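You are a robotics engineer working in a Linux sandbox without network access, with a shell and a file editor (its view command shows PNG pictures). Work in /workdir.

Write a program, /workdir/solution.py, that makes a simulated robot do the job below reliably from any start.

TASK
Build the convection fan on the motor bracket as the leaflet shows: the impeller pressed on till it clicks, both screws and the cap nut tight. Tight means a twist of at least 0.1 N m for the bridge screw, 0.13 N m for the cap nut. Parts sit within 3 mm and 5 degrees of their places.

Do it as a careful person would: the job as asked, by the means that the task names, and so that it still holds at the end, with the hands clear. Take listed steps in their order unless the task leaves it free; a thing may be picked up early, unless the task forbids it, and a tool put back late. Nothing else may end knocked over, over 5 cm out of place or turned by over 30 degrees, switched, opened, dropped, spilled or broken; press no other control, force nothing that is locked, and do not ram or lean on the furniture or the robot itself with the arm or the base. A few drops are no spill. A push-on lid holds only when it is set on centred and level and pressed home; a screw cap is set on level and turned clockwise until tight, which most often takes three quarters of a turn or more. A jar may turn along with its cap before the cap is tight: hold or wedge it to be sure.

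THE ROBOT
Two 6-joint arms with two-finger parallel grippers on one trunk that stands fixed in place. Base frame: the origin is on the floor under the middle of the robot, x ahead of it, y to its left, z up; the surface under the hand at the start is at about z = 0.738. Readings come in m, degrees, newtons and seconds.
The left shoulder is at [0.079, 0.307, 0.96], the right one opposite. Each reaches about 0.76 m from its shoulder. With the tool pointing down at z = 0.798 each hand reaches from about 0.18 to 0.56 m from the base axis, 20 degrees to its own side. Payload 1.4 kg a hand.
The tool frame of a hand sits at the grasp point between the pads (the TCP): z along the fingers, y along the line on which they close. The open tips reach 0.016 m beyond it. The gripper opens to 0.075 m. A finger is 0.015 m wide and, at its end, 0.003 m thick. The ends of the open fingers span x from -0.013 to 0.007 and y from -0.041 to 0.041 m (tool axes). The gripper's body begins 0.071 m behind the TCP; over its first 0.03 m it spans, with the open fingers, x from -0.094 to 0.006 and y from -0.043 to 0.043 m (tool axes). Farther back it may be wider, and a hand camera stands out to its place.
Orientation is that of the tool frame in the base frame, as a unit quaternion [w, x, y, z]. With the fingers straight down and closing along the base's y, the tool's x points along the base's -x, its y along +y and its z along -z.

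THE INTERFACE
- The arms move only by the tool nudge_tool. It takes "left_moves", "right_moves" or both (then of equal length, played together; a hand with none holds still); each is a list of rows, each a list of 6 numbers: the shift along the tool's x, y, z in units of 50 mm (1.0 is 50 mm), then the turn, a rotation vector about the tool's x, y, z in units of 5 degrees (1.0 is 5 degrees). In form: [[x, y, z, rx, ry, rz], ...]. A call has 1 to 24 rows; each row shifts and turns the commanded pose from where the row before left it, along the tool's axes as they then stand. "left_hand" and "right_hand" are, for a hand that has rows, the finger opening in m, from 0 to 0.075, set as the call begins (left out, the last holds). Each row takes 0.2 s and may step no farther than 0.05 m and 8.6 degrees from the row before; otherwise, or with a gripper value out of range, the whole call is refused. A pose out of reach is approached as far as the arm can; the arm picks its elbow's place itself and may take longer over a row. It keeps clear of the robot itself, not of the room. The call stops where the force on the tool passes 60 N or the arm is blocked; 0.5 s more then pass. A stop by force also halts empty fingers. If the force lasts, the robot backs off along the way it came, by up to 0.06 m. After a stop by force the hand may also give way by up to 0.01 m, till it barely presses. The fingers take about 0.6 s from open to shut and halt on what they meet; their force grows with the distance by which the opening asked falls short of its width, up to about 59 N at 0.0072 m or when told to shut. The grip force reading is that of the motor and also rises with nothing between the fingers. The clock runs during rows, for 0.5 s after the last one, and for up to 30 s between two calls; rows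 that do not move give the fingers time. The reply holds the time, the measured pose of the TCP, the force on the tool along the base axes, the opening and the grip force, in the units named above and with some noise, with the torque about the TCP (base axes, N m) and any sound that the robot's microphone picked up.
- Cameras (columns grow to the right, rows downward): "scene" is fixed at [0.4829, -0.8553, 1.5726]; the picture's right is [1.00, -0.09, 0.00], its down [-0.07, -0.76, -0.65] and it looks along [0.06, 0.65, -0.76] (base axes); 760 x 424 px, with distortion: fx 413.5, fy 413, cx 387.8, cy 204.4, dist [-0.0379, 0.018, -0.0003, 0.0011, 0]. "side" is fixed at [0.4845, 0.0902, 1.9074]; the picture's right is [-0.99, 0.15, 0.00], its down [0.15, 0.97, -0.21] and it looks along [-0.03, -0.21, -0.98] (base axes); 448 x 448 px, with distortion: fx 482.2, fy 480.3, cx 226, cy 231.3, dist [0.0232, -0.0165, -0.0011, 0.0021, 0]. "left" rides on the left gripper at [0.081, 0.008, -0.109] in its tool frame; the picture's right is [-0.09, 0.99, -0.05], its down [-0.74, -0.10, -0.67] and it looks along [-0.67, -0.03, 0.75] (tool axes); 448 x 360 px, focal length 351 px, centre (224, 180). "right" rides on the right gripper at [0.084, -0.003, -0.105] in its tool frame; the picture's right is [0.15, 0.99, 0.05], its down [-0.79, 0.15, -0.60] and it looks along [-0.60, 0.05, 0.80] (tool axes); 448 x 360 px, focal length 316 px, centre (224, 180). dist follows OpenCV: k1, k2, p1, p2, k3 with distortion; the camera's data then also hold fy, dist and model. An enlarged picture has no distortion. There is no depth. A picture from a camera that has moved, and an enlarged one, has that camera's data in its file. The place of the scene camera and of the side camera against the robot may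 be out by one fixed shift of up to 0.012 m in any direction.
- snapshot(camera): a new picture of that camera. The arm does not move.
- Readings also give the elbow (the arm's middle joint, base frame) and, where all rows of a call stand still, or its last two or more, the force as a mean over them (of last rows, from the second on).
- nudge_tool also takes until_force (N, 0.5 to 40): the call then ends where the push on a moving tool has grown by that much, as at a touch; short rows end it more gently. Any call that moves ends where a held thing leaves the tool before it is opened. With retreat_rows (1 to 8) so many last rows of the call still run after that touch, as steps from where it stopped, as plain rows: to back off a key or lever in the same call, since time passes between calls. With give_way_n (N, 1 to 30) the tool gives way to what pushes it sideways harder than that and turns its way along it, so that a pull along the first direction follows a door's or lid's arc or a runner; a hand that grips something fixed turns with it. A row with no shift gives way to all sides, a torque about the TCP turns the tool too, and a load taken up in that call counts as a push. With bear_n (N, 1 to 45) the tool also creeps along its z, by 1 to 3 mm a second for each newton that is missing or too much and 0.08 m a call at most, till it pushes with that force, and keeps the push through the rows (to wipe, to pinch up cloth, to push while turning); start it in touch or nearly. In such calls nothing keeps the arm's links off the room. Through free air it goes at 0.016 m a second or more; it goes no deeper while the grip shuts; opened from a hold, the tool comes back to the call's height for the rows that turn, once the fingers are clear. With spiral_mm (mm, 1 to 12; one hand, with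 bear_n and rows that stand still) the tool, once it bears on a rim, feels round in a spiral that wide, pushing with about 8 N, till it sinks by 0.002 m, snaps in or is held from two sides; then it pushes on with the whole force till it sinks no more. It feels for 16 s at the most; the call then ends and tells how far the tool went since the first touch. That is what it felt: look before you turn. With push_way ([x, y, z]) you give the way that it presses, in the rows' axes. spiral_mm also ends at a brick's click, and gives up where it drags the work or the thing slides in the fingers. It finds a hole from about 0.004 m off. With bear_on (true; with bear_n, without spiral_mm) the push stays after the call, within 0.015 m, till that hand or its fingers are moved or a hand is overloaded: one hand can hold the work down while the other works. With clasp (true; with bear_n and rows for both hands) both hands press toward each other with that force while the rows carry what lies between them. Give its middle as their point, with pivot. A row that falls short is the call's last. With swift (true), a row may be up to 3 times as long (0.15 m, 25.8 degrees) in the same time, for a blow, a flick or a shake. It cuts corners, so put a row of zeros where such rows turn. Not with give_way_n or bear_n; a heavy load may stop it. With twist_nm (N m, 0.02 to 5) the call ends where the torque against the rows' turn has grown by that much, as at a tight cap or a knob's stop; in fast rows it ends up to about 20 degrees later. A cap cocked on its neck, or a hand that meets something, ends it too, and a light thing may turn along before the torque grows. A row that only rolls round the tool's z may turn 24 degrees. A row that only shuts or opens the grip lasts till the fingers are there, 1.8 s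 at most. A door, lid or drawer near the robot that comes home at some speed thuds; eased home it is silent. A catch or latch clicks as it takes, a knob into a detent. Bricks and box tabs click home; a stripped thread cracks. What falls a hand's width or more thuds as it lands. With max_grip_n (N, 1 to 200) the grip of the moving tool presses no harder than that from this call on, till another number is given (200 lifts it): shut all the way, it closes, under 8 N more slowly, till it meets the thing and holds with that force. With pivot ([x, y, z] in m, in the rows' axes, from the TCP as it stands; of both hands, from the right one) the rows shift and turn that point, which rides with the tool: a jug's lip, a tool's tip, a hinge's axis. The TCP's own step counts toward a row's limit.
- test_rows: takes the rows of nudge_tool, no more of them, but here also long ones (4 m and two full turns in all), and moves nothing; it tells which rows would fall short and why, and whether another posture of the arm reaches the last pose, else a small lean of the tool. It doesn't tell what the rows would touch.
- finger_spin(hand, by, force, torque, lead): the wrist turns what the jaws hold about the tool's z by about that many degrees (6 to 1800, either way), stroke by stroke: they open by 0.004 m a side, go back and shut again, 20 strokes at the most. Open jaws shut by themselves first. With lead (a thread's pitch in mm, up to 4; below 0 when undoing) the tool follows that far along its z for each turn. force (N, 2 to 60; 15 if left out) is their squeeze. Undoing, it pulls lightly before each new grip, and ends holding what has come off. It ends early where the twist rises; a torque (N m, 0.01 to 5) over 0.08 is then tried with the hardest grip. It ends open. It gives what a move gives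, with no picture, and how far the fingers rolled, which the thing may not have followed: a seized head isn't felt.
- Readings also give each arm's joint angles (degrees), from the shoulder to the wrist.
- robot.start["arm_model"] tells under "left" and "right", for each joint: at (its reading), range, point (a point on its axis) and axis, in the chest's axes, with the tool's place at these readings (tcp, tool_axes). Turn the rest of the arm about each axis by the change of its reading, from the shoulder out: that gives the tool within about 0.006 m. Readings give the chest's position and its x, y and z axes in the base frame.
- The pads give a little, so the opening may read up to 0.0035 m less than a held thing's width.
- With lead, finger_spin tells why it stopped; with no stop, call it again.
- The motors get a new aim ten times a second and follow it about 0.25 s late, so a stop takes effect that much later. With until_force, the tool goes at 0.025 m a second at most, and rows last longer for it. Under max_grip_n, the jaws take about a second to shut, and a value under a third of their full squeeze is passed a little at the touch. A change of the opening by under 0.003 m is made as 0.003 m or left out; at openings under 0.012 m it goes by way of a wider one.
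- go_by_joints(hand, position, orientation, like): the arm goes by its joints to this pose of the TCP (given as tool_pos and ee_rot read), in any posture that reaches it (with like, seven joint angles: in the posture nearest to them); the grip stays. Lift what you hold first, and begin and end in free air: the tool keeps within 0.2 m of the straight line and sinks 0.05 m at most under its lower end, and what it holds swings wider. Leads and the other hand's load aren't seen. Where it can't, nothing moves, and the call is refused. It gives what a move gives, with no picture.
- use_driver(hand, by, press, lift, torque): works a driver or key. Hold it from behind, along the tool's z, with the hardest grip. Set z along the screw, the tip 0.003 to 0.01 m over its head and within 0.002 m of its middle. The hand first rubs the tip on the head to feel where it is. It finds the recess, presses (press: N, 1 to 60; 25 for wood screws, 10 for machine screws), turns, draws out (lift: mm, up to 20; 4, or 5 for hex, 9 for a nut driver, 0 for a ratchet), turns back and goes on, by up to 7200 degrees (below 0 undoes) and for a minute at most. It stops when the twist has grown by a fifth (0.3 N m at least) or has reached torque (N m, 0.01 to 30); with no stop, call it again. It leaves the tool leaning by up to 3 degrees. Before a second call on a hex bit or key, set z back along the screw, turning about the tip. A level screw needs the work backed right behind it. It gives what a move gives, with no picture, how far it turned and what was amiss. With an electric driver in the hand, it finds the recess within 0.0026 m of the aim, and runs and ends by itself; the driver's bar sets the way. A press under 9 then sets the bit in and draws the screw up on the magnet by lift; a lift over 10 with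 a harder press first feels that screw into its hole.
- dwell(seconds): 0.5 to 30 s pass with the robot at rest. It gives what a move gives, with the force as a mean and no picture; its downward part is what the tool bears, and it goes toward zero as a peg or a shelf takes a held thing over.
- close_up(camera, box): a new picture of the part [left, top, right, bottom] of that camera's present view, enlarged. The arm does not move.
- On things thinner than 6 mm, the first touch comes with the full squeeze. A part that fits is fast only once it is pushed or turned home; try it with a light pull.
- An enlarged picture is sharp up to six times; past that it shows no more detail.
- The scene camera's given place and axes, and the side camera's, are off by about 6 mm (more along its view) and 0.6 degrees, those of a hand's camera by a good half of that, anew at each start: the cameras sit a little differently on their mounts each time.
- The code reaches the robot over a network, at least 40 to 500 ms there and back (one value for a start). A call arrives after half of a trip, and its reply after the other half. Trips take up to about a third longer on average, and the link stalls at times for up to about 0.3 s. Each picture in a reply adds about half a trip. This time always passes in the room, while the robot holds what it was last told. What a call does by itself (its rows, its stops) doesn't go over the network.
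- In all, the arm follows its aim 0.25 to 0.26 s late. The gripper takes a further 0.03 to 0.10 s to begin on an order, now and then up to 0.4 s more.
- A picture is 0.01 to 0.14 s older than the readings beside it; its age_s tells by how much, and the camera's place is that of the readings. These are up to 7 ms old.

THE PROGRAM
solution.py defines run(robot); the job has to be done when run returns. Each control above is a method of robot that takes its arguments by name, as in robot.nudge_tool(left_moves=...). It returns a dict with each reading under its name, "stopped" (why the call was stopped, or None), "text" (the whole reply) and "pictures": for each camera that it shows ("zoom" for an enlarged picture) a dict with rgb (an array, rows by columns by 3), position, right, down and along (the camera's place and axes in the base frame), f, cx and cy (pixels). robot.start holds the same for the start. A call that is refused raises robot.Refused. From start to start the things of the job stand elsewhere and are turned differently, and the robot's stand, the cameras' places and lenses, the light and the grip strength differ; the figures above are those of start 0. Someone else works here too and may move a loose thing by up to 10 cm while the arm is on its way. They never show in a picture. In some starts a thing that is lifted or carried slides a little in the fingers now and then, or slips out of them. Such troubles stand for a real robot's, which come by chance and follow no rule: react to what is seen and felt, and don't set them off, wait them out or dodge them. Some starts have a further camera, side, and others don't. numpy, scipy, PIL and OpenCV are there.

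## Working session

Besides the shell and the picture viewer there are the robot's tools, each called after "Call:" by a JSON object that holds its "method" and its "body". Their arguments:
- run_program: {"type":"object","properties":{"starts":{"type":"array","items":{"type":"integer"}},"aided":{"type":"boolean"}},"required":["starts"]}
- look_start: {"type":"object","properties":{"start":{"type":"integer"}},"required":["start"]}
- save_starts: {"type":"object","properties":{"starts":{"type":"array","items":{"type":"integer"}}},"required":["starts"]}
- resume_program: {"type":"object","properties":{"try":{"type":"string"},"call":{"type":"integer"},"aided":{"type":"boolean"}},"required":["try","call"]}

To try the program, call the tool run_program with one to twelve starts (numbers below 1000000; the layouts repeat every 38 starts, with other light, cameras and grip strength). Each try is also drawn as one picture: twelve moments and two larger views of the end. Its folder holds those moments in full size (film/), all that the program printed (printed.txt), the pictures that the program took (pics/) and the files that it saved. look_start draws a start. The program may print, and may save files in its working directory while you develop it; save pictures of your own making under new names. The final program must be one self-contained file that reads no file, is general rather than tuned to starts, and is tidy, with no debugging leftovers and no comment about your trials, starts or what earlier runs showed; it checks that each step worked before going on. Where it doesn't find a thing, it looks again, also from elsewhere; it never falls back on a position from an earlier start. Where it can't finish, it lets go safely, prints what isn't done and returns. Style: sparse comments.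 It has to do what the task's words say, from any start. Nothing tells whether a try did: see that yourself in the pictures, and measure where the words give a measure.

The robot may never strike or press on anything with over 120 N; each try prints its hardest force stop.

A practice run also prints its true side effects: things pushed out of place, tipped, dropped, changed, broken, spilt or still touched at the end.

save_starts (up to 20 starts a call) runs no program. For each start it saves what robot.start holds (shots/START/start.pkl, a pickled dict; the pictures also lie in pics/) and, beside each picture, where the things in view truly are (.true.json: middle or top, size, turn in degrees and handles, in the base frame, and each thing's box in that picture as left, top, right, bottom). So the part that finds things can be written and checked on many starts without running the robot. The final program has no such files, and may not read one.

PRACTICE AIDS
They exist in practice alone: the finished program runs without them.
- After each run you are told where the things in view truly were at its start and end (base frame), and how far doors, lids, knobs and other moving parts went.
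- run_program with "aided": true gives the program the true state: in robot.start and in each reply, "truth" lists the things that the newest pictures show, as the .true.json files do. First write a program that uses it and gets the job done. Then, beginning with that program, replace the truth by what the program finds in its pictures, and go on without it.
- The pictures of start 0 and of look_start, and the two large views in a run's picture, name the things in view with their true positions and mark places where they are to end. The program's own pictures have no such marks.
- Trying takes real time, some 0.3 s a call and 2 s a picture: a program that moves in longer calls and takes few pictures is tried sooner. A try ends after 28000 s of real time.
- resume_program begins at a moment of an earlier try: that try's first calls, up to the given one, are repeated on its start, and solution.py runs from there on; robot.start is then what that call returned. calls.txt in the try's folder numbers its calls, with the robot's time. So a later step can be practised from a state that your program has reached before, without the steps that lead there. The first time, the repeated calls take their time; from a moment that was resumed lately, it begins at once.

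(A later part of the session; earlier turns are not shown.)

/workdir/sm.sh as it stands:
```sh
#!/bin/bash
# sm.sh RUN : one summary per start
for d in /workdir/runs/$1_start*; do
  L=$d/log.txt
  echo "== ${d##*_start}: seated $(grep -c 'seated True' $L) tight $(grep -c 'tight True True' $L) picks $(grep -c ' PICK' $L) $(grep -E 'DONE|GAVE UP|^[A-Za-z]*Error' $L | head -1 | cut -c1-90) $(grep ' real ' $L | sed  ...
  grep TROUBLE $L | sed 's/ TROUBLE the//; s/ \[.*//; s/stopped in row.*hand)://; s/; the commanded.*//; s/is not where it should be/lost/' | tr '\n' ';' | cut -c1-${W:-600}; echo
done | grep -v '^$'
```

Call:
{"method": "run_program", "body": {"starts": [0,1,6,10,11,13,14,15,16,17,18,19], "aided": true}}

```text
start 0: the program ran to its end; ended at 1884 s after 922 calls; force stops 0; side effects: none; picture: runs/038_start0/film.png
truly, at the start (base frame, m): motor bracket middle [0.546, -0.127, 0.767], turned -72.0 degrees; long spacer middle [0.493, 0.082, 0.746], turned 104.0 degrees; short spacer middle [0.377, -0.242, 0.744], turned 11.0 degrees; long spacer middle [0.523, -0.279, 0.746], turned 89.0 degrees; short spacer middle [0.457, 0.065, 0.744], turned 1.0 degrees; motor rotor middle [0.639, -0.097, 0.797], turned -1.0 degrees; motor stator middle [0.523, 0.006, 0.752], turned -168.0 degrees; thrust bush middle [0.438, 0.032, 0.743], turned -1.0 degrees; bearing bridge middle [0.414, -0.326, 0.742], turned 54.0 degrees; cooling disc middle [0.605, -0.359, 0.744], turned -142.0 degrees; shaft collar middle [0.535, -0.328, 0.744], turned 39.0 degrees; fiber washer middle [0.421, 0.094, 0.753], turned 72.0 degrees; bridge screw middle [0.383, 0.206, 0.742], turned 58.0 degrees; bridge screw middle [0.438, 0.132, 0.742], turned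 173.0 degrees; fan impeller middle [0.612, -0.513, 0.747], turned -79.0 degrees; cap nut middle [0.406, -0.173, 0.746], turned 96.0 degrees
truly, at the end (base frame, m): motor bracket middle [0.427, -0.106, 0.767], turned -63.0 degrees; long spacer middle [0.438, -0.129, 0.753], turned 56.0 degrees; short spacer middle [0.415, -0.084, 0.786], turned 46.0 degrees; long spacer middle [0.414, -0.083, 0.753], turned 46.0 degrees; short spacer middle [0.438, -0.129, 0.786], turned 80.0 degrees; motor rotor middle [0.426, -0.106, 0.804], turned -17.0 degrees; motor stator middle [0.434, -0.121, 0.775], turned -63.0 degrees; thrust bush middle [0.426, -0.106, 0.786], turned -44.0 degrees; bearing bridge middle [0.426, -0.106, 0.797], turned -64.0 degrees; cooling disc middle [0.427, -0.106, 0.817], turned -139.0 degrees; shaft collar middle [0.426, -0.106, 0.829], turned 40.0 degrees; fiber washer middle [0.426, -0.106, 0.851], turned 10.0 degrees; bridge screw middle [0.415, -0.083, 0.797], turned 166.0 degrees; bridge screw middle [0.438, -0.129, 0.797], turned -173.0 degrees; fan impeller middle [0.426, -0.106, 0.844], turned -74.0 degrees; cap nut middle [0.426, -0.106, 0.862], turned 87.0 degrees

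start 1: the program ran to its end; ended at 2038 s after 1055 calls; force stops 0; side effects: none; picture: runs/038_start1/film.png
truly, at the start (base frame, m): motor bracket middle [0.436, -0.187, 0.764], turned 14.0 degrees; long spacer middle [0.51, 0.034, 0.743], turned -102.0 degrees; short spacer middle [0.263, -0.265, 0.741], turned -142.0 degrees; long spacer middle [0.564, -0.216, 0.743], turned -2.0 degrees; short spacer middle [0.306, -0.421, 0.741], turned -109.0 degrees; motor rotor middle [0.404, 0.12, 0.795], turned -72.0 degrees; motor stator middle [0.459, -0.027, 0.75], turned -132.0 degrees; thrust bush middle [0.566, 0.203, 0.74], turned -174.0 degrees; bearing bridge middle [0.311, -0.133, 0.74], turned 23.0 degrees; cooling disc middle [0.528, -0.287, 0.741], turned 175.0 degrees; shaft collar middle [0.317, -0.359, 0.741], turned -96.0 degrees; fiber washer middle [0.272, -0.324, 0.751], turned -87.0 degrees; bridge screw middle [0.415, 0.183, 0.739], turned 18.0 degrees; bridge screw middle [0.36, 0.164, 0.739], turned 124.0 degrees; fan impeller middle [0.465, -0.417, 0.744], turned -4.0 degrees; cap nut middle [0.665, 0.22, 0.744], turned 19.0 degrees
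truly, at the end (base frame, m): motor bracket middle [0.359, 0.018, 0.764], turned 56.0 degrees; long spacer middle [0.374, 0.04, 0.75], turned -110.0 degrees; short spacer middle [0.345, -0.003, 0.784], turned -134.0 degrees; long spacer middle [0.345, -0.003, 0.75], turned 52.0 degrees; short spacer middle [0.373, 0.039, 0.783], turned -28.0 degrees; motor rotor middle [0.359, 0.018, 0.802], turned -105.0 degrees; motor stator middle [0.368, 0.031, 0.772], turned 56.0 degrees; thrust bush middle [0.359, 0.018, 0.783], turned 127.0 degrees; bearing bridge middle [0.359, 0.017, 0.794], turned 56.0 degrees; cooling disc middle [0.359, 0.018, 0.814], turned 165.0 degrees; shaft collar middle [0.359, 0.018, 0.826], turned -94.0 degrees; fiber washer middle [0.359, 0.017, 0.848], turned -174.0 degrees; bridge screw middle [0.373, 0.04, 0.794], turned 123.0 degrees; bridge screw middle [0.345, -0.004, 0.794], turned -78.0 degrees; fan impeller middle [0.359, 0.018, 0.841], turned -15.0 degrees; cap nut middle [0.359, 0.018, 0.859], turned -27.0 degrees

start 6: the program ran to its end; ended at 1172 s after 660 calls; force stops 0; side effects: none; picture: runs/038_start6/film.png
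truly, at the start (base frame, m): motor bracket middle [0.564, -0.226, 0.759], turned -114.0 degrees; long spacer middle [0.555, -0.379, 0.738], turned -109.0 degrees; short spacer middle [0.404, 0.069, 0.736], turned 176.0 degrees; long spacer middle [0.446, -0.613, 0.738], turned -119.0 degrees; short spacer middle [0.529, -0.033, 0.736], turned 158.0 degrees; motor rotor middle [0.405, -0.279, 0.79], turned 22.0 degrees; motor stator middle [0.472, 0.019, 0.745], turned 2.0 degrees; thrust bush middle [0.359, -0.361, 0.735], turned -58.0 degrees; bearing bridge middle [0.382, -0.218, 0.735], turned -9.0 degrees; cooling disc middle [0.375, -0.48, 0.736], turned 147.0 degrees; shaft collar middle [0.574, -0.065, 0.736], turned -102.0 degrees; fiber washer middle [0.474, 0.129, 0.746], turned -120.0 degrees; fan impeller middle [0.499, -0.48, 0.739], turned -32.0 degrees; cap nut middle [0.461, -0.198, 0.739], turned -119.0 degrees; washer rest middle [0.474, 0.129, 0.737], turned -124.0 degrees; return box right lid wing middle [0.59, 0.52, 0.732], turned to 0.0 degrees (shut 90.0, open 0.0)
truly, at the end (base frame, m): motor bracket middle [0.396, -0.093, 0.758], turned 168.0 degrees; long spacer middle [0.37, -0.088, 0.743], turned 178.0 degrees; long spacer middle [0.421, -0.098, 0.744], turned -124.0 degrees; motor rotor middle [0.394, -0.093, 0.795], turned -91.0 degrees; motor stator middle [0.379, -0.09, 0.765], turned 169.0 degrees; bearing bridge middle [0.395, -0.093, 0.788], turned -12.0 degrees; cooling disc middle [0.375, -0.48, 0.736], turned 147.0 degrees; shaft collar middle [0.574, -0.065, 0.736], turned -102.0 degrees; fiber washer middle [0.474, 0.129, 0.746], turned -120.0 degrees; bridge screw middle [0.671, 0.162, 0.734], turned -147.0 degrees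; fan impeller middle [0.499, -0.48, 0.739], turned -32.0 degrees; cap nut middle [0.461, -0.198, 0.739], turned -119.0 degrees; return box right lid wing middle [0.59, 0.52, 0.732], turned to 0.0 degrees (shut 90.0, open 0.0); return box right back ear middle [0.602, 0.627, 0.732], turned to 0.0 degrees (shut 90.0, open 0.0)
truly, parts that move: return box right lid wing turns from 90 (shut) to 0 (open) degrees: 0 at the start, 0 to 0 on the way, 0 at the end; return box right back ear turns from 90 (shut) to 0 (open) degrees: 0 at the start, 0 to 0 on the way, 0 at the end
GAVE UP the fan cannot be made out

start 10: the program ran to its end; ended at 2129 s after 995 calls; force stops 0; side effects: none; picture: runs/038_start10/film.png
truly, at the start (base frame, m): motor bracket middle [0.538, 0.036, 0.765], turned 97.0 degrees; long spacer middle [0.377, 0.396, 0.744], turned -122.0 degrees; short spacer middle [0.469, -0.37, 0.742], turned 19.0 degrees; long spacer middle [0.403, 0.101, 0.744], turned -165.0 degrees; short spacer middle [0.469, 0.241, 0.742], turned -85.0 degrees; motor rotor middle [0.398, 0.245, 0.796], turned -16.0 degrees; motor stator middle [0.652, 0.048, 0.751], turned -93.0 degrees; thrust bush middle [0.383, -0.081, 0.742], turned -137.0 degrees; bearing bridge middle [0.467, -0.231, 0.741], turned -93.0 degrees; cooling disc middle [0.434, -0.024, 0.742], turned 17.0 degrees; shaft collar middle [0.563, -0.177, 0.742], turned 9.0 degrees; fiber washer middle [0.632, -0.067, 0.751], turned 93.0 degrees; bridge screw middle [0.428, 0.291, 0.741], turned 42.0 degrees; bridge screw middle [0.351, 0.053, 0.741], turned -104.0 degrees; fan impeller middle [0.671, -0.321, 0.745], turned -59.0 degrees; cap nut middle [0.523, -0.075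, 0.745], turned -49.0 degrees
truly, at the end (base frame, m): motor bracket middle [0.43, 0.13, 0.765], turned 65.0 degrees; short spacer middle [0.441, 0.154, 0.785], turned 86.0 degrees; long spacer middle [0.42, 0.106, 0.751], turned 112.0 degrees; short spacer middle [0.42, 0.106, 0.785], turned -128.0 degrees; motor rotor middle [0.43, 0.129, 0.803], turned -61.0 degrees; motor stator middle [0.437, 0.144, 0.774], turned 65.0 degrees; thrust bush middle [0.43, 0.129, 0.785], turned -136.0 degrees; bearing bridge middle [0.43, 0.129, 0.795], turned -114.0 degrees; cooling disc middle [0.43, 0.13, 0.815], turned -21.0 degrees; shaft collar middle [0.43, 0.13, 0.827], turned 18.0 degrees; fiber washer middle [0.43, 0.13, 0.85], turned 97.0 degrees; fan impeller middle [0.43, 0.129, 0.843], turned 12.0 degrees; cap nut middle [0.43, 0.129, 0.861], turned -94.0 degrees; screw block middle [0.454, 0.338, 0.745], turned -34.0 degrees; return box right lid wing middle [0.376, 0.745, 0.738], turned to 0.0 degrees (shut 90.0, open 0.0); return box lid flap middle [0.487, 0.661, 0.738], turned to 0.0 degrees (shut 90.0, open 0.0)
truly, parts that move: return box right lid wing turns from 90 (shut) to 0 (open) degrees: 0 at the start, 0 to 0 on the way, 0 at the end; return box lid flap turns from 90 (shut) to 0 (open) degrees: 0 at the start, 0 to 0 on the way, 0 at the end

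start 11: the program ran to its end; ended at 1988 s after 1025 calls; force stops 0; side effects: none; picture: runs/038_start11/film.png
truly, at the start (base frame, m): motor bracket middle [0.412, 0.081, 0.76], turned 3.0 degrees; long spacer middle [0.548, -0.027, 0.739], turned 114.0 degrees; short spacer middle [0.462, -0.103, 0.737], turned -9.0 degrees; long spacer middle [0.267, -0.038, 0.739], turned -106.0 degrees; short spacer middle [0.265, 0.05, 0.737], turned -55.0 degrees; motor rotor middle [0.431, 0.344, 0.791], turned -44.0 degrees; motor stator middle [0.215, 0.376, 0.746], turned -55.0 degrees; thrust bush middle [0.399, -0.158, 0.736], turned -34.0 degrees; bearing bridge middle [0.348, -0.118, 0.736], turned 32.0 degrees; cooling disc middle [0.262, 0.099, 0.737], turned -155.0 degrees; shaft collar middle [0.487, -0.328, 0.737], turned 29.0 degrees; fiber washer middle [0.278, 0.214, 0.747], turned 96.0 degrees; bridge screw middle [0.395, 0.396, 0.735], turned -9.0 degrees; bridge screw middle [0.264, 0.259, 0.735], turned -37.0 degrees; fan impeller middle [0.616, -0.218, 0.74], turned -76.0 degrees; cap nut middle [0.329, -0.05, 0.74], turned 25.0 degrees
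truly, at the end (base frame, m): motor bracket middle [0.349, 0.028, 0.76], turned 47.0 degrees; long spacer middle [0.367, 0.047, 0.746], turned 119.0 degrees; short spacer middle [0.332, 0.01, 0.78], turned 24.0 degrees; long spacer middle [0.332, 0.009, 0.746], turned -111.0 degrees; short spacer middle [0.368, 0.047, 0.78], turned -104.0 degrees; motor rotor middle [0.349, 0.028, 0.798], turned -122.0 degrees; motor stator middle [0.361, 0.04, 0.768], turned 47.0 degrees; thrust bush middle [0.349, 0.028, 0.779], turned -45.0 degrees; bearing bridge middle [0.349, 0.027, 0.79], turned 47.0 degrees; cooling disc middle [0.349, 0.028, 0.81], turned 179.0 degrees; shaft collar middle [0.349, 0.028, 0.822], turned 57.0 degrees; fiber washer middle [0.349, 0.028, 0.845], turned 105.0 degrees; bridge screw middle [0.331, 0.009, 0.79], turned 51.0 degrees; fan impeller middle [0.349, 0.028, 0.838], turned -22.0 degrees; cap nut middle [0.349, 0.028, 0.855], turned -71.0 degrees; screw block middle [0.318, 0.427, 0.74], turned -41.0 degrees
truly, parts that move: way bar (green end pushed in: it drives in; red: o slides from -5 (shut) to 5 (open) mm: 5 at the start, 5 to 5 on the way, 5 at the end

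start 13: the program ran to its end; ended at 1538 s after 892 calls; force stops 0; side effects: none; picture: runs/038_start13/film.png
truly, at the start (base frame, m): motor bracket middle [0.493, -0.016, 0.77], turned -92.0 degrees; long spacer middle [0.345, -0.047, 0.749], turned 141.0 degrees; short spacer middle [0.425, -0.155, 0.747], turned 122.0 degrees; long spacer middle [0.258, 0.256, 0.749], turned -172.0 degrees; short spacer middle [0.344, -0.391, 0.747], turned -80.0 degrees; motor rotor middle [0.587, -0.048, 0.801], turned 51.0 degrees; motor stator middle [0.312, 0.08, 0.756], turned 168.0 degrees; thrust bush middle [0.378, -0.03, 0.746], turned 136.0 degrees; bearing bridge middle [0.45, -0.209, 0.746], turned 9.0 degrees; cooling disc middle [0.378, -0.092, 0.747], turned 178.0 degrees; shaft collar middle [0.491, -0.352, 0.747], turned -1.0 degrees; fiber washer middle [0.622, -0.142, 0.756], turned -42.0 degrees; bridge screw middle [0.306, 0.177, 0.745], turned 52.0 degrees; bridge screw middle [0.441, 0.178, 0.745], turned -56.0 degrees; fan impeller middle [0.674, -0.29, 0.75], turned 150.0 degrees; cap nut middle [0.307, -0.167, 0.75], turned -135.0 degrees
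truly, at the end (base frame, m): motor bracket middle [0.316, 0.058, 0.77], turned 150.0 degrees; short spacer middle [0.294, 0.071, 0.79], turned 79.0 degrees; short spacer middle [0.339, 0.045, 0.789], turned -100.0 degrees; motor rotor middle [0.317, 0.058, 0.808], turned 4.0 degrees; motor stator middle [0.302, 0.066, 0.778], turned 149.0 degrees; thrust bush middle [0.317, 0.059, 0.789], turned 88.0 degrees; bearing bridge middle [0.317, 0.058, 0.8], turned -30.0 degrees; cooling disc middle [0.378, -0.092, 0.747], turned 178.0 degrees; shaft collar middle [0.491, -0.352, 0.747], turned -1.0 degrees; fiber washer middle [0.622, -0.142, 0.756], turned -42.0 degrees; bridge screw middle [0.339, 0.045, 0.8], turned -76.0 degrees; bridge screw middle [0.316, 0.111, 0.756], turned 136.0 degrees; fan impeller middle [0.674, -0.29, 0.75], turned 150.0 degrees; cap nut middle [0.307, -0.167, 0.75], turned -135.0 degrees; return box lid flap middle [0.35, 0.605, 0.743], turned to 0.0 degrees (shut 90.0, open 0.0); return box right lid wing middle [0.232, 0.681, 0.743], turned to 0.0 degrees (shut 90.0, open 0.0)
truly, parts that move: return box lid flap turns from 90 (shut) to 0 (open) degrees: 0 at the start, 0 to 0 on the way, 0 at the end; return box right lid wing turns from 90 (shut) to 0 (open) degrees: 0 at the start, 0 to 0 on the way, 0 at the end
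GAVE UP the fan cannot be made out

start 14: the program ran to its end; ended at 1912 s after 903 calls; force stops 0; side effects: none; picture: runs/038_start14/film.png
truly, at the start (base frame, m): motor bracket middle [0.442, -0.009, 0.778], turned 179.0 degrees; long spacer middle [0.294, -0.092, 0.757], turned -17.0 degrees; short spacer middle [0.337, 0.18, 0.755], turned 3.0 degrees; long spacer middle [0.298, -0.189, 0.757], turned -123.0 degrees; short spacer middle [0.453, -0.123, 0.755], turned 116.0 degrees; motor rotor middle [0.585, 0.086, 0.808], turned 68.0 degrees; motor stator middle [0.431, 0.175, 0.763], turned 32.0 degrees; thrust bush middle [0.521, 0.267, 0.754], turned 6.0 degrees; bearing bridge middle [0.5, -0.256, 0.753], turned -176.0 degrees; cooling disc middle [0.298, 0.004, 0.755], turned -106.0 degrees; shaft collar middle [0.353, 0.237, 0.755], turned 35.0 degrees; fiber washer middle [0.479, -0.171, 0.764], turned -105.0 degrees; bridge screw middle [0.419, 0.321, 0.753], turned -32.0 degrees; bridge screw middle [0.296, 0.333, 0.753], turned -111.0 degrees; fan impeller middle [0.431, -0.364, 0.758], turned -36.0 degrees; cap nut middle [0.405, -0.163, 0.757], turned -123.0 degrees
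truly, at the end (base frame, m): motor bracket middle [0.341, -0.018, 0.778], turned 135.0 degrees; long spacer middle [0.359, -0.037, 0.764], turned 0.0 degrees; short spacer middle [0.359, -0.036, 0.797], turned -31.0 degrees; long spacer middle [0.322, 0.0, 0.764], turned -52.0 degrees; short spacer middle [0.323, 0.0, 0.797], turned 174.0 degrees; motor rotor middle [0.341, -0.018, 0.815], turned 31.0 degrees; motor stator middle [0.329, -0.007, 0.786], turned 135.0 degrees; thrust bush middle [0.341, -0.018, 0.797], turned 9.0 degrees; bearing bridge middle [0.341, -0.019, 0.808], turned -44.0 degrees; cooling disc middle [0.341, -0.018, 0.828], turned -121.0 degrees; shaft collar middle [0.341, -0.018, 0.84], turned -66.0 degrees; fiber washer middle [0.341, -0.018, 0.862], turned -142.0 degrees; bridge screw middle [0.359, -0.036, 0.808], turned -68.0 degrees; fan impeller middle [0.341, -0.018, 0.855], turned 9.0 degrees; cap nut middle [0.341, -0.018, 0.873], turned -128.0 degrees; cross screwdriver middle [0.459, -0.621, 0.866], turned 119.0 degrees

start 15: the program ran to its end; ended at 1730 s after 932 calls; force stops 0; side effects: none; picture: runs/038_start15/film.png
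truly, at the start (base frame, m): motor bracket middle [0.346, -0.109, 0.766], turned 178.0 degrees; long spacer middle [0.263, -0.356, 0.745], turned -176.0 degrees; short spacer middle [0.51, -0.101, 0.743], turned -133.0 degrees; long spacer middle [0.516, 0.11, 0.745], turned 119.0 degrees; short spacer middle [0.317, 0.14, 0.743], turned -38.0 degrees; motor rotor middle [0.552, -0.17, 0.797], turned 16.0 degrees; motor stator middle [0.407, 0.014, 0.752], turned -174.0 degrees; thrust bush middle [0.293, 0.034, 0.743], turned 10.0 degrees; bearing bridge middle [0.364, 0.075, 0.742], turned -173.0 degrees; cooling disc middle [0.432, -0.215, 0.743], turned -45.0 degrees; shaft collar middle [0.518, -0.22, 0.743], turned -88.0 degrees; fiber washer middle [0.337, -0.251, 0.752], turned 82.0 degrees; bridge screw middle [0.456, -0.143, 0.741], turned -6.0 degrees; bridge screw middle [0.508, 0.141, 0.741], turned 141.0 degrees; fan impeller middle [0.475, -0.4, 0.746], turned -159.0 degrees; cap nut middle [0.388, -0.313, 0.746], turned -105.0 degrees
truly, at the end (base frame, m): motor bracket middle [0.332, -0.077, 0.766], turned 138.0 degrees; long spacer middle [0.312, -0.06, 0.752], turned -40.0 degrees; short spacer middle [0.312, -0.06, 0.786], turned -154.0 degrees; short spacer middle [0.351, -0.094, 0.786], turned -52.0 degrees; motor rotor middle [0.332, -0.076, 0.804], turned 16.0 degrees; motor stator middle [0.32, -0.066, 0.774], turned 138.0 degrees; thrust bush middle [0.332, -0.076, 0.786], turned -22.0 degrees; bearing bridge middle [0.332, -0.077, 0.796], turned 139.0 degrees; cooling disc middle [0.332, -0.077, 0.816], turned -14.0 degrees; shaft collar middle [0.332, -0.077, 0.828], turned -80.0 degrees; fiber washer middle [0.332, -0.076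, 0.851], turned 83.0 degrees; bridge screw middle [0.312, -0.059, 0.797], turned -103.0 degrees; fan impeller middle [0.332, -0.076, 0.844], turned -141.0 degrees; cap nut middle [0.332, -0.076, 0.861], turned -96.0 degrees; cross screwdriver middle [0.518, -0.735, 0.844], turned 80.0 degrees; washer rest middle [0.335, -0.242, 0.744], turned -81.0 degrees

start 16: the program ran to its end; ended at 1558 s after 802 calls; force stops 0; side effects: none; picture: runs/038_start16/film.png
truly, at the start (base frame, m): motor bracket middle [0.561, 0.029, 0.76], turned -77.0 degrees; long spacer middle [0.691, -0.096, 0.739], turned -31.0 degrees; short spacer middle [0.431, 0.181, 0.737], turned -46.0 degrees; long spacer middle [0.421, 0.007, 0.739], turned -23.0 degrees; short spacer middle [0.47, 0.29, 0.737], turned -75.0 degrees; motor rotor middle [0.406, 0.078, 0.791], turned -33.0 degrees; motor stator middle [0.511, 0.186, 0.746], turned -53.0 degrees; thrust bush middle [0.353, 0.339, 0.736], turned -179.0 degrees; bearing bridge middle [0.377, 0.251, 0.736], turned -14.0 degrees; cooling disc middle [0.472, -0.055, 0.737], turned -168.0 degrees; shaft collar middle [0.716, -0.019, 0.737], turned 136.0 degrees; fiber washer middle [0.585, -0.13, 0.746], turned -116.0 degrees; bridge screw middle [0.384, 0.068, 0.735], turned -107.0 degrees; bridge screw middle [0.396, 0.342, 0.735], turned -139.0 degrees; fan impeller middle [0.524, -0.293, 0.74], turned -146.0 degrees; cap nut middle [0.339, 0.137, 0.74], turned 179.0 degrees
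truly, at the end (base frame, m): motor bracket middle [0.425, -0.108, 0.76], turned -64.0 degrees; long spacer middle [0.436, -0.131, 0.746], turned -98.0 degrees; short spacer middle [0.414, -0.085, 0.78], turned -89.0 degrees; long spacer middle [0.412, -0.085, 0.746], turned -3.0 degrees; short spacer middle [0.435, -0.131, 0.78], turned -133.0 degrees; motor rotor middle [0.424, -0.107, 0.798], turned -48.0 degrees; motor stator middle [0.431, -0.123, 0.768], turned -64.0 degrees; thrust bush middle [0.424, -0.107, 0.779], turned 115.0 degrees; bearing bridge middle [0.424, -0.107, 0.79], turned -63.0 degrees; cooling disc middle [0.424, -0.107, 0.81], turned 176.0 degrees; shaft collar middle [0.716, -0.019, 0.737], turned 136.0 degrees; fiber washer middle [0.585, -0.13, 0.746], turned -116.0 degrees; bridge screw middle [0.413, -0.084, 0.79], turned 5.0 degrees; bridge screw middle [0.436, -0.131, 0.79], turned -43.0 degrees; fan impeller middle [0.524, -0.293, 0.74], turned -146.0 degrees; cap nut middle [0.339, 0.137, 0.74], turned 179.0 degrees
GAVE UP the collar cannot be taken where it lies

start 17: the program ran to its end; ended at 1995 s after 1063 calls; force stops 0; side effects: none; picture: runs/038_start17/film.png
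truly, at the start (base frame, m): motor bracket middle [0.535, -0.09, 0.778], turned -91.0 degrees; long spacer middle [0.411, -0.079, 0.757], turned 55.0 degrees; short spacer middle [0.321, -0.242, 0.755], turned -84.0 degrees; long spacer middle [0.569, -0.266, 0.757], turned -176.0 degrees; short spacer middle [0.386, -0.239, 0.755], turned 143.0 degrees; motor rotor middle [0.515, -0.206, 0.808], turned 22.0 degrees; motor stator middle [0.468, 0.157, 0.763], turned -76.0 degrees; thrust bush middle [0.661, 0.262, 0.754], turned 127.0 degrees; bearing bridge middle [0.374, -0.181, 0.753], turned 135.0 degrees; cooling disc middle [0.355, -0.301, 0.755], turned -24.0 degrees; shaft collar middle [0.675, -0.066, 0.755], turned 120.0 degrees; fiber washer middle [0.392, -0.014, 0.764], turned -101.0 degrees; bridge screw middle [0.556, 0.07, 0.753], turned -36.0 degrees; bridge screw middle [0.643, 0.101, 0.753], turned 49.0 degrees; fan impeller middle [0.493, -0.433, 0.758], turned -7.0 degrees; cap nut middle [0.345, -0.436, 0.757], turned -6.0 degrees
truly, at the end (base frame, m): motor bracket middle [0.41, -0.143, 0.778], turned -57.0 degrees; long spacer middle [0.396, -0.122, 0.764], turned -5.0 degrees; short spacer middle [0.397, -0.122, 0.797], turned -42.0 degrees; long spacer middle [0.425, -0.165, 0.764], turned 146.0 degrees; short spacer middle [0.425, -0.165, 0.797], turned 118.0 degrees; motor rotor middle [0.41, -0.143, 0.815], turned 24.0 degrees; motor stator middle [0.419, -0.157, 0.786], turned -57.0 degrees; thrust bush middle [0.41, -0.142, 0.797], turned 47.0 degrees; bearing bridge middle [0.41, -0.142, 0.808], turned 123.0 degrees; cooling disc middle [0.41, -0.143, 0.828], turned -25.0 degrees; shaft collar middle [0.41, -0.143, 0.84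], turned 117.0 degrees; fiber washer middle [0.41, -0.143, 0.862], turned -133.0 degrees; bridge screw middle [0.396, -0.121, 0.808], turned -89.0 degrees; fan impeller middle [0.41, -0.143, 0.855], turned 28.0 degrees; cap nut middle [0.41, -0.143, 0.873], turned 15.0 degrees; cross screwdriver middle [0.543, -0.714, 0.862], turned 106.0 degrees

start 18: the program ran to its end; ended at 1458 s after 958 calls; force stops 0; side effects: none; picture: runs/038_start18/film.png
truly, at the start (base frame, m): motor bracket middle [0.478, -0.203, 0.777], turned -112.0 degrees; long spacer middle [0.29, -0.347, 0.756], turned -114.0 degrees; long spacer middle [0.332, -0.554, 0.756], turned -154.0 degrees; short spacer middle [0.355, -0.371, 0.754], turned -87.0 degrees; motor rotor middle [0.65, -0.185, 0.807], turned 54.0 degrees; motor stator middle [0.611, 0.215, 0.762], turned 161.0 degrees; thrust bush middle [0.524, -0.315, 0.753], turned 138.0 degrees; bearing bridge middle [0.44, -0.051, 0.752], turned -43.0 degrees; cooling disc middle [0.331, -0.12, 0.754], turned -100.0 degrees; shaft collar middle [0.355, -0.253, 0.754], turned -85.0 degrees; fiber washer middle [0.452, -0.433, 0.762], turned -97.0 degrees; bridge screw middle [0.52, -0.081, 0.752], turned -16.0 degrees; bridge screw middle [0.429, -0.037, 0.761], turned 97.0 degrees; fan impeller middle [0.507, -0.561, 0.757], turned 53.0 degrees; cap nut middle [0.368, 0.061, 0.756], turned -148.0 degrees; washer rest middle [0.453, -0.431, 0.754], turned -92.0 degrees
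truly, at the end (base frame, m): motor bracket middle [0.377, -0.132, 0.777], turned -63.0 degrees; long spacer middle [0.389, -0.155, 0.763], turned -161.0 degrees; motor rotor middle [0.377, -0.132, 0.814], turned 70.0 degrees; motor stator middle [0.384, -0.147, 0.785], turned -63.0 degrees; bearing bridge middle [0.376, -0.132, 0.807], turned -62.0 degrees; cooling disc middle [0.428, -0.347, 0.754], turned -165.0 degrees; shaft collar middle [0.355, -0.253, 0.754], turned -85.0 degrees; fiber washer middle [0.452, -0.433, 0.762], turned -97.0 degrees; bridge screw middle [0.365, -0.109, 0.807], turned -133.0 degrees; bridge screw middle [0.351, -0.208, 0.755], turned 122.0 degrees; fan impeller middle [0.507, -0.561, 0.757], turned 53.0 degrees; cap nut middle [0.368, 0.061, 0.756], turned -148.0 degrees; return box lid flap middle [0.635, 0.403, 0.749], turned to 0.0 degrees (shut 90.0, open 0.0); return box right lid wing middle [0.558, 0.519, 0.749], turned to 0.0 degrees (shut 90.0, open 0.0); return box lid middle [0.659, 0.498, 0.749], turned to 0.0 degrees (shut 90.0, open 0.0); return box right back ear middle [0.574, 0.626, 0.749], turned to 0.0 degrees (shut 90.0, open 0.0)
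truly, parts that move: return box right lid wing turns from 90 (shut) to 0 (open) degrees: 0 at the start, 0 to 0 on the way, 0 at the end; way bar (green end pushed in: it drives in; red: o slides from -5 (shut) to 5 (open) mm: 5 at the start, 5 to 5 on the way, 5 at the end; return box lid flap turns from 90 (shut) to 0 (open) degrees: 0 at the start, 0 to 0 on the way, 0 at the end; return box lid turns from 90 (shut) to 0 (open) degrees: 0 at the start, 0 to 0 on the way, 0 at the end; return box right back ear turns from 90 (shut) to 0 (open) degrees: 0 at the start, 0 to 0 on the way, 0 at the end
EXC ^^^
  File "solution.py", line 2533, in tr
    return [(np.round(np.array(t['centre']) * 1000).astype(int).tolist(), t['yaw'], t['tilt']) for t in TRUTH.get('now', []) if NAMES.get(t['name']) == kind]
                                                                          ~^^^^^^^
KeyError: 'yaw'

start 19: the program ran to its end; ended at 2816 s after 2155 calls; force stops 0; side effects: none; picture: runs/038_start19/film.png
truly, at the start (base frame, m): motor bracket middle [0.462, 0.008, 0.77], turned -12.0 degrees; long spacer middle [0.28, -0.132, 0.749], turned 167.0 degrees; short spacer middle [0.237, -0.193, 0.747], turned 162.0 degrees; long spacer middle [0.368, 0.362, 0.749], turned -163.0 degrees; short spacer middle [0.54, 0.43, 0.747], turned -135.0 degrees; motor rotor middle [0.312, 0.19, 0.801], turned 17.0 degrees; motor stator middle [0.416, 0.2, 0.756], turned -177.0 degrees; thrust bush middle [0.294, 0.02, 0.747], turned -96.0 degrees; bearing bridge middle [0.307, 0.118, 0.746], turned -66.0 degrees; cooling disc middle [0.427, -0.15, 0.747], turned -95.0 degrees; shaft collar middle [0.293, -0.23, 0.747], turned -83.0 degrees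; fiber washer middle [0.547, 0.113, 0.757], turned 112.0 degrees; bridge screw middle [0.424, 0.244, 0.745], turned -58.0 degrees; bridge screw middle [0.27, 0.284, 0.745], turned 114.0 degrees; fan impeller middle [0.489, -0.327, 0.75], turned 67.0 degrees; cap nut middle [0.394, -0.088, 0.75], turned 168.0 degrees
truly, at the end (base frame, m): motor bracket middle [0.355, -0.024, 0.77], turned -51.0 degrees; long spacer middle [0.337, -0.005, 0.756], turned -163.0 degrees; short spacer middle [0.371, -0.045, 0.79], turned -118.0 degrees; long spacer middle [0.372, -0.045, 0.756], turned -136.0 degrees; short spacer middle [0.339, -0.005, 0.79], turned 148.0 degrees; motor rotor middle [0.354, -0.024, 0.808], turned 1.0 degrees; motor stator middle [0.365, -0.037, 0.779], turned -50.0 degrees; thrust bush middle [0.354, -0.024, 0.79], turned -102.0 degrees; bearing bridge middle [0.354, -0.024, 0.8], turned -50.0 degrees; cooling disc middle [0.427, -0.15, 0.747], turned -95.0 degrees; shaft collar middle [0.293, -0.23, 0.747], turned -83.0 degrees; fiber washer middle [0.547, 0.113, 0.757], turned 112.0 degrees; bridge screw middle [0.33, -0.028, 0.792], turned 14.0 degrees; bridge screw middle [0.338, -0.004, 0.8], turned -24.0 degrees; fan impeller middle [0.489, -0.327, 0.75], turned 67.0 degrees; cap nut middle [0.406, -0.103, 0.75], turned 152.0 degrees
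truly, parts that move: return box lid flap turns from 90 (shut) to 0 (open) degrees: 0 at the start, 0 to 0 on the way, 0 at the end
GAVE UP the screw is not to be found
```

```bash
cd /workdir && ./sm.sh 038 2>&1 | cut -c1-220 | head -150; wc -l src/*.py
```

```text
== 0: seated 15 tight 3 picks 18 #919 DONE #922 real 4674 cpu 133 MB 251
== 1: seated 15 tight 3 picks 19 #1052 DONE #1055 real 4425 cpu 186 MB 253
#300 long spacer does not go in far enough;#463 right arm was stopped:  the held thing left the tool;
== 10: seated 15 tight 3 picks 23 #992 DONE #995 real 4118 cpu 159 MB 253
#253 grip on the stator missed;#257 stator has moved;#276 left arm was stopped:  the held thing left the tool;
== 11: seated 15 tight 3 picks 18 #1022 DONE #1025 real 4556 cpu 227 MB 253
#236 long spacer has slid in the fingers;#851 impeller has slid in the fingers;
== 13: seated 10 tight 0 picks 15 #890 GAVE UP the fan cannot be made out Traceback (most recent call last): #892 real 2520 cpu 244 MB 250
#264 long spacer lost;#626 fingers find nothing to turn;#643 fan cannot be made out;#670 screw lost;#690 screw has moved;#734 fan is not in sight;#781 fingers find nothing to turn;#811 fingers find nothing to turn;#828 f
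== 14: seated 15 tight 3 picks 19 #901 DONE #903 real 3991 cpu 167 MB 251
#739 impeller lost;
== 15: seated 15 tight 3 picks 17 #929 DONE #932 real 4446 cpu 177 MB 251
#248 short spacer has moved;#727 impeller does not go in far enough;#768 impeller does not go in far enough;
== 16: seated 11 tight 2 picks 14 #800 GAVE UP the collar cannot be taken where it lies Traceback (most recent call last): #802 real 3174 cpu 117 MB 232
#279 rotor has slid in the fingers;#797 collar cannot be taken where it lies;#798 collar cannot be taken where it lies;#799 collar cannot be taken where it lies;#800 collar cannot be taken where it lies;
== 17: seated 15 tight 3 picks 22 #1060 DONE #1063 real 4296 cpu 144 MB 254
#225 rotor has moved;
== 18: seated 9 tight 1 picks 14     try: B.build(); say('DONE') #958 real 2717 cpu 193 MB 248
#428 long spacer lost;    say('TROUBLE', trouble, tr(getattr(getattr(trouble, 'thing', None), 'kind', None)));
== 19: seated 9 tight 1 picks 16 #2153 GAVE UP the screw is not to be found Traceback (most recent call last): #2155 real 4457 cpu 544 MB 273
#344 left arm was stopped:  the held thing left the tool;#476 stator lost;#726 screw lost;#760 screw has slid in the fingers;#838 screw lost;#1319 screw is not to be found;#1597 screw is not to be found;#1874 screw is no
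== 6: seated 9 tight 0 picks 15 #658 GAVE UP the fan cannot be made out Traceback (most recent call last): #660 real 2147 cpu 138 MB 263
#169 long spacer has moved;#311 short spacer has moved;#447 screw lost;#592 fingers find nothing to turn;#609 fan cannot be made out;#626 fan cannot be made out;#642 fan cannot be made out;#658 fan cannot be made out;
   146 src/a_geom.py
   108 src/b_shapes.py
    68 src/c_parts.py
   191 src/d_vision.py
   101 src/e_belief.py
   272 src/f_arm.py
   123 src/g_world.py
   123 src/h_space.py
   214 src/i_plan.py
   518 src/j_skills.py
   304 src/k_find.py
   259 src/l_job.py
  2427 total
```

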